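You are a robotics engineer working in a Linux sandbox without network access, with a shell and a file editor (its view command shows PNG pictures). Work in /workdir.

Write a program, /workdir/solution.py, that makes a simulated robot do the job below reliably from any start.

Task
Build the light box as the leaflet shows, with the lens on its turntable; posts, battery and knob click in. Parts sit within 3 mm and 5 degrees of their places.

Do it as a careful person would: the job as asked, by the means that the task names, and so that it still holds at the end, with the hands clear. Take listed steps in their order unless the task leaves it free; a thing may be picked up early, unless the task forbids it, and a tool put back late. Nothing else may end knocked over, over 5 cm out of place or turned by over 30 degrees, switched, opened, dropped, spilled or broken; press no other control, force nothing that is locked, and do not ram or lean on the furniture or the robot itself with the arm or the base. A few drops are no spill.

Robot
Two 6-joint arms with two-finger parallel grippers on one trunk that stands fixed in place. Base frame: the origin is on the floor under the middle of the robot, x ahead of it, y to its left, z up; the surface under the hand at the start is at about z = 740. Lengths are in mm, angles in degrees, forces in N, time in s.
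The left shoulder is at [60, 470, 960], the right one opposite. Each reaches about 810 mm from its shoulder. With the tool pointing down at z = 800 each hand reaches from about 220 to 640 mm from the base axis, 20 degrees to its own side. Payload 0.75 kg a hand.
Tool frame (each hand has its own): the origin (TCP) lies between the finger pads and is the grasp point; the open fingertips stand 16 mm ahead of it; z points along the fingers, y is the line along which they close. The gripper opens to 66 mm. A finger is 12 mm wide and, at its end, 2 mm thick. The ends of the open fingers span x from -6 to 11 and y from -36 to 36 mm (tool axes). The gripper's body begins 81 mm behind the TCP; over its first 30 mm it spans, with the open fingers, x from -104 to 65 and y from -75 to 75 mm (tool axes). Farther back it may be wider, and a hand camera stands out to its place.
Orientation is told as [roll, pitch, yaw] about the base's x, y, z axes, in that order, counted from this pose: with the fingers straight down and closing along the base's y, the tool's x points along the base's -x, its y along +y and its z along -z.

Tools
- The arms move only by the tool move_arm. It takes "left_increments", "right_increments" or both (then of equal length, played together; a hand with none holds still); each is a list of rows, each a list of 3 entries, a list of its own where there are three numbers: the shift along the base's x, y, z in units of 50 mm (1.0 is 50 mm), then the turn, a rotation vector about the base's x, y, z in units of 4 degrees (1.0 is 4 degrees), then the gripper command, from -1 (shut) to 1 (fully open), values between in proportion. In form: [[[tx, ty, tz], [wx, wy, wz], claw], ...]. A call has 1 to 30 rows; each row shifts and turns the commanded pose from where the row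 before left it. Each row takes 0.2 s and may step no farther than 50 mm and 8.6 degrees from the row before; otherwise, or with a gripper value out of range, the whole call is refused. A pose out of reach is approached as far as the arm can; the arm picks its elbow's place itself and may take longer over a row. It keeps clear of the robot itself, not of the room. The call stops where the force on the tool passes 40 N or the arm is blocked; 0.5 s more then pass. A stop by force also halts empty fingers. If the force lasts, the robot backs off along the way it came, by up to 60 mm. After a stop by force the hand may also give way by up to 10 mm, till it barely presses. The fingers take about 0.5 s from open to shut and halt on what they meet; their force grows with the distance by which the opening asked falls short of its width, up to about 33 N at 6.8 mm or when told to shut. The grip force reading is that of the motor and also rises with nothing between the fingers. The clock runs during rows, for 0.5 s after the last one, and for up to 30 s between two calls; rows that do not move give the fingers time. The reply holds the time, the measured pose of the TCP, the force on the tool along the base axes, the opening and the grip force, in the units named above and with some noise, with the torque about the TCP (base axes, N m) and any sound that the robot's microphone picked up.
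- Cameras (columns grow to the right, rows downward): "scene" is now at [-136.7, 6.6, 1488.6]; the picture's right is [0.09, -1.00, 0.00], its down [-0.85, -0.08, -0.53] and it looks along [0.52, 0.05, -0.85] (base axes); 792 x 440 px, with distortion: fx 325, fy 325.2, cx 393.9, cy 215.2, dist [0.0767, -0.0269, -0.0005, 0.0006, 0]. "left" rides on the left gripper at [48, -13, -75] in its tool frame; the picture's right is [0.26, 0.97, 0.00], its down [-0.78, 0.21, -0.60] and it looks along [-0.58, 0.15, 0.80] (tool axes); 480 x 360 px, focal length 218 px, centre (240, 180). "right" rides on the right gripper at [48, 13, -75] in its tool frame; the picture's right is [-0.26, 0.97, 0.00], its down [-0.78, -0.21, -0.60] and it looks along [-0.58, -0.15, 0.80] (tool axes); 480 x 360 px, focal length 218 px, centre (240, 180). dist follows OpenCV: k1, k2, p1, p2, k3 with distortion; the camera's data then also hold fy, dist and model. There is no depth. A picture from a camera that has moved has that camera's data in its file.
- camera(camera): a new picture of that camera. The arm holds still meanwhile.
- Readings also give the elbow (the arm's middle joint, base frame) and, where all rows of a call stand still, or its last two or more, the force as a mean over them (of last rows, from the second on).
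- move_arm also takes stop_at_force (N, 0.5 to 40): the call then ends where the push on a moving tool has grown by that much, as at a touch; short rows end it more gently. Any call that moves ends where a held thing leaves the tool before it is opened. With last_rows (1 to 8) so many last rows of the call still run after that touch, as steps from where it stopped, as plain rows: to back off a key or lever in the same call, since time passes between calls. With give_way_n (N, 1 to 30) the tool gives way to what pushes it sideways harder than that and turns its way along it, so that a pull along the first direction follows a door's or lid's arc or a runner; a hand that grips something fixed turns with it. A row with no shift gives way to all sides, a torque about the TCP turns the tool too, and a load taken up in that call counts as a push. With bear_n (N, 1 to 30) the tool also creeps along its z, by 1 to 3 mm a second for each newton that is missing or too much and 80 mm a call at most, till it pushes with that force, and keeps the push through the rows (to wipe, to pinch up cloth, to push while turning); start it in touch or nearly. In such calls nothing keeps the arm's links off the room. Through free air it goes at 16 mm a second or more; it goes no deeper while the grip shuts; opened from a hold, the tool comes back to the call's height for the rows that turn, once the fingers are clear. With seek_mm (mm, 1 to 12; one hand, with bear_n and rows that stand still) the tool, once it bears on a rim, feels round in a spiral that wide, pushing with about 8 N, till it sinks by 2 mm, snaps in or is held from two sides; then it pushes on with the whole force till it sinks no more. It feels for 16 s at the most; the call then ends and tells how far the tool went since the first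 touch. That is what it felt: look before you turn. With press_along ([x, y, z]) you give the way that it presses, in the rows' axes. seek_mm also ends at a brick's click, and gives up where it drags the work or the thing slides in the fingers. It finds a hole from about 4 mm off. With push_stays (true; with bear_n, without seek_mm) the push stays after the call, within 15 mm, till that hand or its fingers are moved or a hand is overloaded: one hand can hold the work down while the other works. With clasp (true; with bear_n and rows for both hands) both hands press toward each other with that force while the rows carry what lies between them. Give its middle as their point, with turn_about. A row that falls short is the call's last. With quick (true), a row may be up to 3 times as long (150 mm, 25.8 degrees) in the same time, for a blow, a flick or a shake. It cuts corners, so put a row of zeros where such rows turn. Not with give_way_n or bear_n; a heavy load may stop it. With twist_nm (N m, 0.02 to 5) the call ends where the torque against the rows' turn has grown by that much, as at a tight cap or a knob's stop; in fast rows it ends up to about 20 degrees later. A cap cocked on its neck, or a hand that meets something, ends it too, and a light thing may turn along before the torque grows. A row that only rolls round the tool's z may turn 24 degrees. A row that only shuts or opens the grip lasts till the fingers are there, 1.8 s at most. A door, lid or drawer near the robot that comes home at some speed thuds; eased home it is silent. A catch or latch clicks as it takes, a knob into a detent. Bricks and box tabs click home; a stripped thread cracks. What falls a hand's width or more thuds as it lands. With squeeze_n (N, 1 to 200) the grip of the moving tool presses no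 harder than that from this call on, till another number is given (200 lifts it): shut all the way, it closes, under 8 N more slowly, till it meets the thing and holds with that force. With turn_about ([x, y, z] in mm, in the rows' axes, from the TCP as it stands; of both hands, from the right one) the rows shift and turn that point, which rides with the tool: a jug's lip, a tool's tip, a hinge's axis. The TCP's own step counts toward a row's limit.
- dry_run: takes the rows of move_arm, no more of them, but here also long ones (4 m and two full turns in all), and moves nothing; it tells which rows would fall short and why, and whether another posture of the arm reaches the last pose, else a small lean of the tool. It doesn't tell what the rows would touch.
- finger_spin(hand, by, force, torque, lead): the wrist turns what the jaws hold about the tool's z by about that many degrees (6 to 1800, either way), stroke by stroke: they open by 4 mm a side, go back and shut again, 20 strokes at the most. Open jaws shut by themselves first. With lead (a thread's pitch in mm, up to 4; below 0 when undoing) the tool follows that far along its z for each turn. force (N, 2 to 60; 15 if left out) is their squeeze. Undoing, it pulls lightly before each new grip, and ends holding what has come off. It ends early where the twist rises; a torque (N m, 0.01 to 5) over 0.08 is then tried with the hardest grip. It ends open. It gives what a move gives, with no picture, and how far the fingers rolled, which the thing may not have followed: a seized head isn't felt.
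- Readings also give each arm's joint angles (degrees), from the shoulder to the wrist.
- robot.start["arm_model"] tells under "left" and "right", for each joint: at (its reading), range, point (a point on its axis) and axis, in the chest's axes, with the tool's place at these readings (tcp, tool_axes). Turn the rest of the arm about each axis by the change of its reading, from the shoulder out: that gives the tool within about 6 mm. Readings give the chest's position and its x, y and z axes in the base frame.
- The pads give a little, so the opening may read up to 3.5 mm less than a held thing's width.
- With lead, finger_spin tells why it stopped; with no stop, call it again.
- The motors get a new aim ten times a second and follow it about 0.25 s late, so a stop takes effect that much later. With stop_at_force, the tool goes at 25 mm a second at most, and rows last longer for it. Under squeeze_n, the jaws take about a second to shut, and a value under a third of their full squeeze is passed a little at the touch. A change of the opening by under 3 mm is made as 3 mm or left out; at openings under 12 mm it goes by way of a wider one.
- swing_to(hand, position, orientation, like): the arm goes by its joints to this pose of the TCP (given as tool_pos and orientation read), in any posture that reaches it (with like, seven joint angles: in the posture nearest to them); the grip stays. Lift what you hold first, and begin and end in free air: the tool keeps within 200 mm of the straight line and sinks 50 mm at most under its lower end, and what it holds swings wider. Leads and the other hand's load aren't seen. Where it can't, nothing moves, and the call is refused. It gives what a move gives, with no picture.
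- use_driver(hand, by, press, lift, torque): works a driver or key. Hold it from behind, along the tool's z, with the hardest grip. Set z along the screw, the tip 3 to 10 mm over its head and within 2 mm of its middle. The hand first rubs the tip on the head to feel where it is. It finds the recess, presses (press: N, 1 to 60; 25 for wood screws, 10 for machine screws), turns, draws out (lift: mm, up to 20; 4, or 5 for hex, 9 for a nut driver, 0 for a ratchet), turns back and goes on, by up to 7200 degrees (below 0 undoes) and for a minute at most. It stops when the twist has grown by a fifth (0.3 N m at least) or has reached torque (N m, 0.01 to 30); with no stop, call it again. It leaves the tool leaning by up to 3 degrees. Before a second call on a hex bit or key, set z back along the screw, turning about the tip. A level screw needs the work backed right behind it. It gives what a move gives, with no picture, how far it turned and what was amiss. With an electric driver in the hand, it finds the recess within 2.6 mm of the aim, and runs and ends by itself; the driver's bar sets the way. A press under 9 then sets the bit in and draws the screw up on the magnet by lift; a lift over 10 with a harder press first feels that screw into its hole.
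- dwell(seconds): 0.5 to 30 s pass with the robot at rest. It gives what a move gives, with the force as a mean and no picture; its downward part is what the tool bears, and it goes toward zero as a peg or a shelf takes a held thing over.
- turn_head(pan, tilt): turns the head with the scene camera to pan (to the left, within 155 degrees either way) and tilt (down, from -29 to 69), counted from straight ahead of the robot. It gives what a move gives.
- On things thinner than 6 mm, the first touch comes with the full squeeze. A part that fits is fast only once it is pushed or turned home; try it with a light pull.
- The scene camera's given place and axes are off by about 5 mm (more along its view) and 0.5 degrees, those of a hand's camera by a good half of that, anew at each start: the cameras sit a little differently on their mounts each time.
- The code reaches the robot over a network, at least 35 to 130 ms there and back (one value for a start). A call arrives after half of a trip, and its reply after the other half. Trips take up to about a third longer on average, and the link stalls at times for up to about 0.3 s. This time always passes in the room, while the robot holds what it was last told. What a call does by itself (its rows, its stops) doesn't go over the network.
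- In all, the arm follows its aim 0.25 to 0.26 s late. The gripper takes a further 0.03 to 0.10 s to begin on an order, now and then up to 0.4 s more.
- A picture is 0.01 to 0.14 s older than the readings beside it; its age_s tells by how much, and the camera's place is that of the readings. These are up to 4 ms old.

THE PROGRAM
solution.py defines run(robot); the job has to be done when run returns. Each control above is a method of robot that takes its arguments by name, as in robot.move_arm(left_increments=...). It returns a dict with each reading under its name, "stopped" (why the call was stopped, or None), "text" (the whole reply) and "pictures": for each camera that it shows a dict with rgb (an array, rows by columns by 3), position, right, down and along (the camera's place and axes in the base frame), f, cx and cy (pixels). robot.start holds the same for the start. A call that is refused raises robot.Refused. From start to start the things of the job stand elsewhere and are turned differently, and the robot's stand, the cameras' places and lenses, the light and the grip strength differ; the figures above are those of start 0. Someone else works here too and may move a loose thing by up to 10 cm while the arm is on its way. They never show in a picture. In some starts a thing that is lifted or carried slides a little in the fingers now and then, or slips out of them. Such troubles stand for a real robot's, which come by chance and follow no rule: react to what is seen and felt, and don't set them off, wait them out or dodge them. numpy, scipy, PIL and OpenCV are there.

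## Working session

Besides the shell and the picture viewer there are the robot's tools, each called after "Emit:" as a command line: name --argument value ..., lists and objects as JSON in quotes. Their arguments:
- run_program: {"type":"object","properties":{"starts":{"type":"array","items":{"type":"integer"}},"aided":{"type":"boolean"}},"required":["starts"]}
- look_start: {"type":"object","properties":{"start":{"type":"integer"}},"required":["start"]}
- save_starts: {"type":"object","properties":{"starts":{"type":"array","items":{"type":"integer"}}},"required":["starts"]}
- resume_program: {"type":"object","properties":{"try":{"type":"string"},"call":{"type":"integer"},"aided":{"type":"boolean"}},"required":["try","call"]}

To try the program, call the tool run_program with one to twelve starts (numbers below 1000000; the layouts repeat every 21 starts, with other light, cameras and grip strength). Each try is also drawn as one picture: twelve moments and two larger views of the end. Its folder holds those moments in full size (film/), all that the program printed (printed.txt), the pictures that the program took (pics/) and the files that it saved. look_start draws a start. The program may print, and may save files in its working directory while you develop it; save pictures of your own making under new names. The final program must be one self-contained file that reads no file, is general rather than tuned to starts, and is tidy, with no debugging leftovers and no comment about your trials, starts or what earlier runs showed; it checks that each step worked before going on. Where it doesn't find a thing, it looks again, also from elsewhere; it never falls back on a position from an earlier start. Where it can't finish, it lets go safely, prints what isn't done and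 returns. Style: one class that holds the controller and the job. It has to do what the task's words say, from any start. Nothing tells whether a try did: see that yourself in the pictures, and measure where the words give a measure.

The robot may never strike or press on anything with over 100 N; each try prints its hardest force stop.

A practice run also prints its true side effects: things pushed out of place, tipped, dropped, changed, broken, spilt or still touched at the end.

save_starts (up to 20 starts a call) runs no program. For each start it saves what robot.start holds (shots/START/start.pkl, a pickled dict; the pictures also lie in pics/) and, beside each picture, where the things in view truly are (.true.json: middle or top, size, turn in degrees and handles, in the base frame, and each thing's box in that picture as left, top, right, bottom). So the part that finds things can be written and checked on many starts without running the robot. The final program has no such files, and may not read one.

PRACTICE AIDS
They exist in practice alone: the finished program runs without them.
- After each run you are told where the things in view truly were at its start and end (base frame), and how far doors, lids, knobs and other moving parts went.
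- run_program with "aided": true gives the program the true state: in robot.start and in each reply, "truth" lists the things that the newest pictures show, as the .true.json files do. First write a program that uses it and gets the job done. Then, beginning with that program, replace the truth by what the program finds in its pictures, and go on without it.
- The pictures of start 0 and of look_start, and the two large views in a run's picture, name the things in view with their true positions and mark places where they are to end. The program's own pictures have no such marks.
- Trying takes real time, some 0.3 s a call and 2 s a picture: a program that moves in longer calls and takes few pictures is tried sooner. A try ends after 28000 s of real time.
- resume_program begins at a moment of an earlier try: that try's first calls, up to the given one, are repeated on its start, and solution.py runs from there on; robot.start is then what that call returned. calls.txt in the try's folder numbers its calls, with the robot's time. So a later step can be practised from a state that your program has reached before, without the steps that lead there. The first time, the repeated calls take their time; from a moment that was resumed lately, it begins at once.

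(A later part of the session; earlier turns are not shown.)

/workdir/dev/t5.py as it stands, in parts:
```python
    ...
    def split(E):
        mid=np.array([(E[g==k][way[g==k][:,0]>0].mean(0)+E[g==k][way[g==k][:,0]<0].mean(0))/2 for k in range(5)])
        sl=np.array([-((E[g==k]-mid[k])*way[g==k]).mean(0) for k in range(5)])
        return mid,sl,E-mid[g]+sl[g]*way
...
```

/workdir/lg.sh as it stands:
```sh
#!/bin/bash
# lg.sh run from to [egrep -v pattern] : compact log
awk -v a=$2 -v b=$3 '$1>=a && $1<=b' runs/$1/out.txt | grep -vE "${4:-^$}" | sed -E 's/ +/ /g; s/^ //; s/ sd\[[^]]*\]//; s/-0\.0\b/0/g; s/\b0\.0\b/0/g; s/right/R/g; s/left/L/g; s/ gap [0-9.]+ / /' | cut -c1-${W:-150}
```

```bash
cd /workdir && ./lg.sh 014_start20 22 62 "way|fit .* deck" | cut -c1-140; echo;  ./lg.sh 014_start8 21 77 "way|fit .* deck" | cut -c1-140 | head -70
```

```text
23 60 detect turntable 0.50 [-169.1 -128.0 -9.2] yaw0
23 60 fit R turntable n75 met0.51 chi8 [1.9 -3.2 -5.1 8.5 4.8 -2.5] err[58.5 280.8 -4.8] t19
23 60 fit R turntable n75 met0.48 chi0 [-0.1 0.1 -0.1 0 0.1 0] err[58.7 280.9 -5.0] t19
25 63 fit R turntable n48 met0.85 BOLD(0.71) chi1 [-1.4 0.9 1.0 -0.3 -0.3 -0.2] err[59.6 282.4 -4.4] t19
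26 65 slide R [316.5 -293.7 801.3] short [0.5 0.2 -0.5] F [0 0 2] 
27 66 creep R err [0.5 -0.4 -0.6] F [-0 1 1] 
28 68 slide R [319.0 -296.1 769.5] short [-0.2 0.3 0.4] F [1 1 2] 
29 69 gap R 0 -> 56.6
30 71 slide R [319.0 -296.1 794.6] short [-1.4 -0.5 -0.6] F [-0 1 -4] feet[-165.3 -128.4 0.2]
31 71 fit R turntable n35 met0.92 BOLD(0.39) chi15 [4.8 5.7 3.5 25.4 -16.1 0] err[55.9 280.9 -4.1] t21
31 71 > insert R
33 77 fit R turntable n43 met1.00 chi0 [0.2 0.2 0 0.5 -0.7 0] err[22.1 -21.4 -3.1] t35
33 77 uncertainty 0.47
35 83 fit L turntable n92 met0.35 REJECT chi5 [0.6 0.2 0.9 0.4 -0.3 0] err[21.9 -21.9 -2.5] t35
35 83 uncertainty 0.49
36 85 slide R [495.4 -171.8 812.0] short [-0.4 -0.1 -0.4] F [-5 -2 1] feet[0.4 0.1 22.3]
37 85 fit L turntable n92 met0.27 REJECT chi4 [0.5 0.3 0.8 0.4 -0.5 0.1] err[23.6 -22.5 -2.7] t36
38 86 creep R err [1.7 0.4 1.3] F [-4 -0 1] feet[1.7 0.4 17.8]
39 87 creep R err [0.1 -0.3 -1.0] F [-4 -1 1] feet[0.1 -0.3 15.5]
40 88 creep R err [1.0 0.1 3.5] F [-6 -3 5] feet[1.0 0.1 14.5]
41 90 bear 6 feet[1.3 -0.2 14.1] F [0 -1 9] gap 56.6
42 91 bear 12 feet[1.8 -0.5 13.8] F [6 1 16] gap 56.6
44 93 slide R [495.3 -171.8 817.0] short [-1.0 0.2 -1.1] F [2 2 -3] feet[1.1 -0.2 28.1]
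45 93 fit R turntable n43 met1.00 chi0 [0.1 0 0.1 0 -0.2 0.8] err[21.4 -23.0 -2.7] t35
46 93 fit L turntable n92 met0.40 REJECT chi1 [0 0.3 0.3 0.4 -0.3 0.3] err[21.5 -23.1 -2.7] t35
46 93 uncertainty 0.41
47 94 slide R [495.3 -172.1 812.0] short [1.8 -0.1 2.6] F [-0 0 0] feet[-1.9 0.2 19.4]
48 94 fit L turntable n92 met0.32 REJECT chi5 [0.4 0.2 0.8 0.4 -0.4 0.4] err[25.6 -20.2 -2.6] t36
49 96 creep R err [1.6 0.3 0.6] F [-8 -3 1] feet[1.6 0.3 17.1]
50 97 creep R err [1.0 0.3 1.1] F [-5 -1 0] feet[1.0 0.3 17.6]
51 98 creep R err [0.4 -0.6 0.1] F [-7 -2 1] feet[0.4 -0.6 16.6]
52 99 creep R err [1.0 0.4 2.2] F [-3 -2 3] feet[1.0 0.4 14.3]
53 100 creep R err [2.3 0.6 3.6] F [-8 -4 6] feet[2.3 0.6 13.4]
54 102 bear 6 feet[2.4 0.2 13.5] F [10 3 11] gap 56.6
55 103 bear 12 feet[2.6 -0.1 13.3] F [0 -0 15] gap 56.6
57 105 slide R [495.3 -172.1 817.0] short [-0.3 -0.5 -3.2] F [3 2 -3] feet[0.3 0.5 30.2]
58 105 fit R turntable n43 met1.00 chi0 [0.1 0.1 0.1 0.1 -0.2 0.1] err[22.0 -23.7 -2.7] t36
59 105 fit L turntable n93 met0.44 REJECT chi1 [-0.2 0.1 -0.1 0.2 -0.3 0] err[22.0 -23.8 -2.7] t36
59 105 uncertainty 0.39
61 109 fit L turntable n91 met0.17 REJECT chi0 [-0.4 0 -0.1 -0.2 0 0] err[23.3 -23.9 -2.2] t35
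61 109 uncertainty 0.41
62 110 slide R [495.1 -171.8 811.8] short [1.9 -0.2 2.9] F [-2 -1 2] feet[-2.2 0.2 19.1]

21 62 fit R fingers n44 met1.00 chi0 [0 0 0 0 0 0] 
21 62 calib L [-1.3 -0.4 0.4 2.0 1.7 1.3] [-0.3 -0.1 0.5 0 0 0] [-1.50 0.31 4.22 0.10 0.08 0.08]
21 62 calib R [0.9 0.3 -0.3 -1.2 -1.1 -1.0] [-0.1 -0.3 0.2 -0.1 -0.2 0] [-0.49 0.48 3.67 0.10 0.02 0.16]
21 62 deck [440.0 -112.3 769.2 0 0 0.9]
21 62 ===== 4 post deck [440.0 -112.3 769.2 0 0 0.9]
22 63 gap R 36.0 -> 36.0
25 71 fit R post n149 met0.60 chi8 [1.5 0.5 -1.6 -0.5 0.1 4.4] 
26 73 slide R [335.2 35.2 909.1] short [2.1 0.7 3.3] F [-5 -5 0] 
27 74 creep R err [1.2 -1.0 -1.1] F [-3 -5 0] 
28 76 slide R [333.6 50.9 881.2] short [0.2 0 0] F [-3 -4 1] 
29 77 gap R 0 -> 19.4
30 78 slide R [333.6 50.9 921.2] short [1.6 0.2 -0.1] F [-0 0 -4] feet[-106.0 163.7 21.8]
31 78 fit R post n89 met0.85 chi2 [1.0 -0.2 -0.9 -1.2 -0.4 0.4] 
31 78 > insert R
33 84 fit R post n87 met0.81 chi1 [-0.2 -2.4 -0.5 -1.2 0 -0.2] err[-165.7 -20.9 -1.1] t1
33 84 uncertainty 1.37
35 90 fit L post n74 met0.72 BOLD(0.52) chi1 [-1.4 2.1 -4.5 2.2 0.5 0.1] err[-165.1 -20.4 -5.4] t1
35 90 uncertainty 3.15
37 96 fit L post n146 met0.78 chi1 [0.4 0.2 -0.2 0.1 0.6 -0.3] err[-166.3 -19.0 -5.7] t1
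37 96 uncertainty 0.87
39 101 fit L post n148 met0.79 BOLD(0.62) chi3 [1.9 4.3 5.9 1.9 -1.5 -2.4] err[-166.4 -21.0 0.4] t1
40 103 slide R [535.9 -206.4 908.9] short [0.5 -0.9 -0.4] F [-4 -2 -1] feet[95.0 -94.4 9.4]
41 103 fit L post n149 met0.80 chi2 [-0.2 -0.2 -0.1 0.7 -0.2 -0.8] err[-163.3 -22.8 0.4] t1
42 104 creep R err [1.5 0.8 1.1] F [-5 -2 0] feet[96.5 -94.2 4.6]
43 106 creep R err [-0.8 -2.6 -2.1] F [0 0 0] feet[94.2 -97.6 1.4]
44 107 creep R err [-2.8 -0.5 -3.6] F [-4 -3 0] feet[92.2 -95.4 -0.1]
45 108 creep R err [-0.5 0.2 -3.1] F [-0 0 2] feet[94.5 -94.8 0.4]
46 109 creep R err [1.0 1.0 3.7] F [-2 -1 4] feet[96.1 -94.1 -0.4]
47 110 bear 6 feet[95.7 -95.2 -0.4] F [-2 -2 7] gap 19.3
48 112 bear 12 feet[95.6 -95.3 -0.4] F [1 0 14] gap 19.3
50 114 slide R [537.5 -206.8 913.8] short [-0.9 -1.0 -4.4] F [1 0 -4] feet[96.6 -93.0 18.5]
51 114 fit R post n89 met0.87 chi2 [0.1 -2.5 0.3 -1.4 0.4 0.4] err[-165.1 -25.0 0.9] t2
52 114 fit L post n150 met0.77 chi1 [-0.1 0 0.5 0.1 -0.1 -0.3] err[-164.9 -25.2 0.4] t2
52 114 uncertainty 1.04
54 120 fit L post n105 met0.89 BOLD(0.78) chi2 [1.6 -3.4 -10.3 -0.8 -1.0 0.6] err[-166.1 -25.2 -9.0] t2
54 120 uncertainty 1.24
56 126 fit L post n118 met0.87 BOLD(0.74) chi4 [-2.2 27.6 -1.7 13.9 0.9 0.1] err[-165.9 -36.6 -13.5] t2
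56 126 uncertainty 2.89
58 131 fit L post n104 met0.71 BOLD(0.26) chi5 [-1.8 -28.0 -3.2 -13.6 0.6 2.5] err[-164.1 -26.9 -20.6] t2
59 133 slide R [537.9 -207.7 930.5] short [-1.4 -0.5 -2.8] F [2 0 -3] feet[97.6 -94.0 11.8]
60 133 fit L post n103 met0.73 chi1 [0.1 -0.3 0.1 -0.2 0.1 0.3] err[-168.0 -24.8 -21.2] t0
61 134 creep R err [-0.3 -1.1 -2.3] F [1 1 2] feet[94.7 -96.1 1.2]
62 135 creep R err [-0.7 -1.0 -2.7] F [1 -1 2] feet[94.3 -96.0 0.8]
63 136 creep R err [-0.9 -0.4 -3.1] F [-1 0 0] feet[94.1 -95.4 0.4]
64 138 creep R err [-0.2 -0.1 -0.4] F [2 1 1] feet[94.8 -95.1 -4.5]
65 139 creep R err [-1.4 0.5 0.2] F [0 1 2] feet[93.6 -94.4 -8.8]
66 140 creep R err [-0.9 1.3 0.7] F [1 1 1] feet[94.1 -93.7 -15.3]
67 141 bear 14 feet[90.9 -96.4 -21.5] F [0 0 13] gap 19.3
68 143 bear 22 feet[90.7 -96.7 -21.5] F [-0 -1 19] gap 19.3
69 144 bear 29 feet[90.7 -96.8 -21.5] F [1 1 27] gap 19.3
71 146 gap R 36.0 -> 36.2
72 148 slide R [513.8 -208.2 939.3] short [0 -0.4 -2.8] F [4 3 -2] 
73 148 fit L post n174 met0.19 REJECT chi6 [1.2 3.1 0.8 -1.2 0.1 -0.1] err[-251.5 -27.0 75.0] t101
74 148 fit R post n102 met0.23 REJECT chi0 [0.5 -0.2 -0.2 0.1 0.1 -0.5] err[-251.5 -27.0 75.0] t101
76 152 gap R 66.0 -> 66.0
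77 152 fit R post n104 met0.36 REJECT chi3 [-0.9 2.3 0.7 -0.4 0.2 -0.1] err[-251.5 -27.0 75.0] t101
77 152 MEASURED post [0 0 0] sure False clicked False
77 152 > recover
77 152 ===== 4 post deck [440.0 -112.4 769.7 0 0 1.0]
77 152 > examine post
```

```bash
cd /workdir && cat > dev/ovs.py <<'EOF'
"""ovs.py out cols scale run:n ... overlay sheet"""
import sys,cv2,numpy as np
out,cols,sc=sys.argv[1],int(sys.argv[2]),float(sys.argv[3]); ims=[]; run=None
for a in sys.argv[4:]:
    if ':' in a: run,a=a.split(':')
    im=cv2.imread(f'/workdir/runs/{run}/ov/{int(a):03d}.jpg'); im=cv2.resize(im,(int(960*sc),int(720*sc)),interpolation=cv2.INTER_AREA); cv2.putText(im,a,(4,18),0,.7,(0,0,255),2); ims.append(im)
while len(ims)%cols: ims.append(ims[0]*0)
cv2.imwrite(out,np.vstack([np.hstack(ims[i:i+cols]) for i in range(0,len(ims),cols)]))
EOF
python3 dev/ovs.py /tmp/o.png 2 0.75 014_start8:35 39 54 58
```

```text
(no output)
```

View /tmp/o.png

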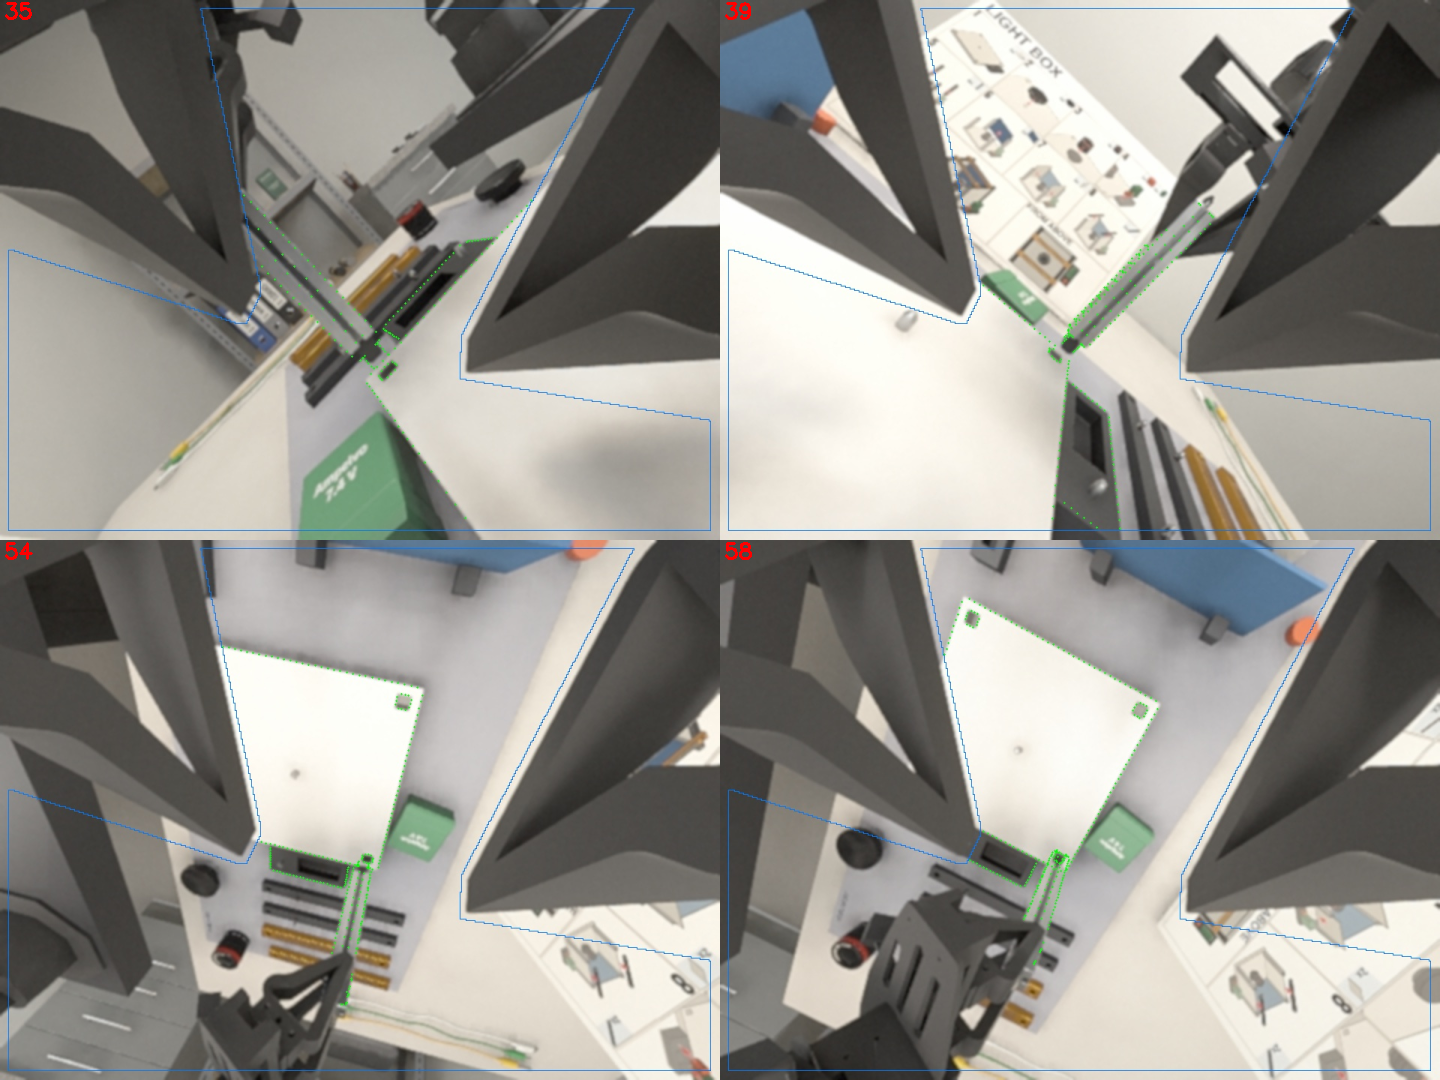

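```bash
cd /workdir && ls runs/014_start8/ runs/014_start8/pics | head -24; python3 dev/ovs.py /tmp/o.png 3 0.55 014_start8:25 31 33 014_start20:23 25 31 35 014_start3:20 22
```

```text
runs/014_start8/:
calls.txt
film
film.png
moves.pkl
out.txt
ov
pics
printed.txt
solution.py
st

runs/014_start8/pics:
000_left.json
000_left.png
000_right.json
000_right.png
000_scene.json
000_scene.png
005_scene.json
005_scene.png
006_scene.json
006_scene.png
010_left.json
```

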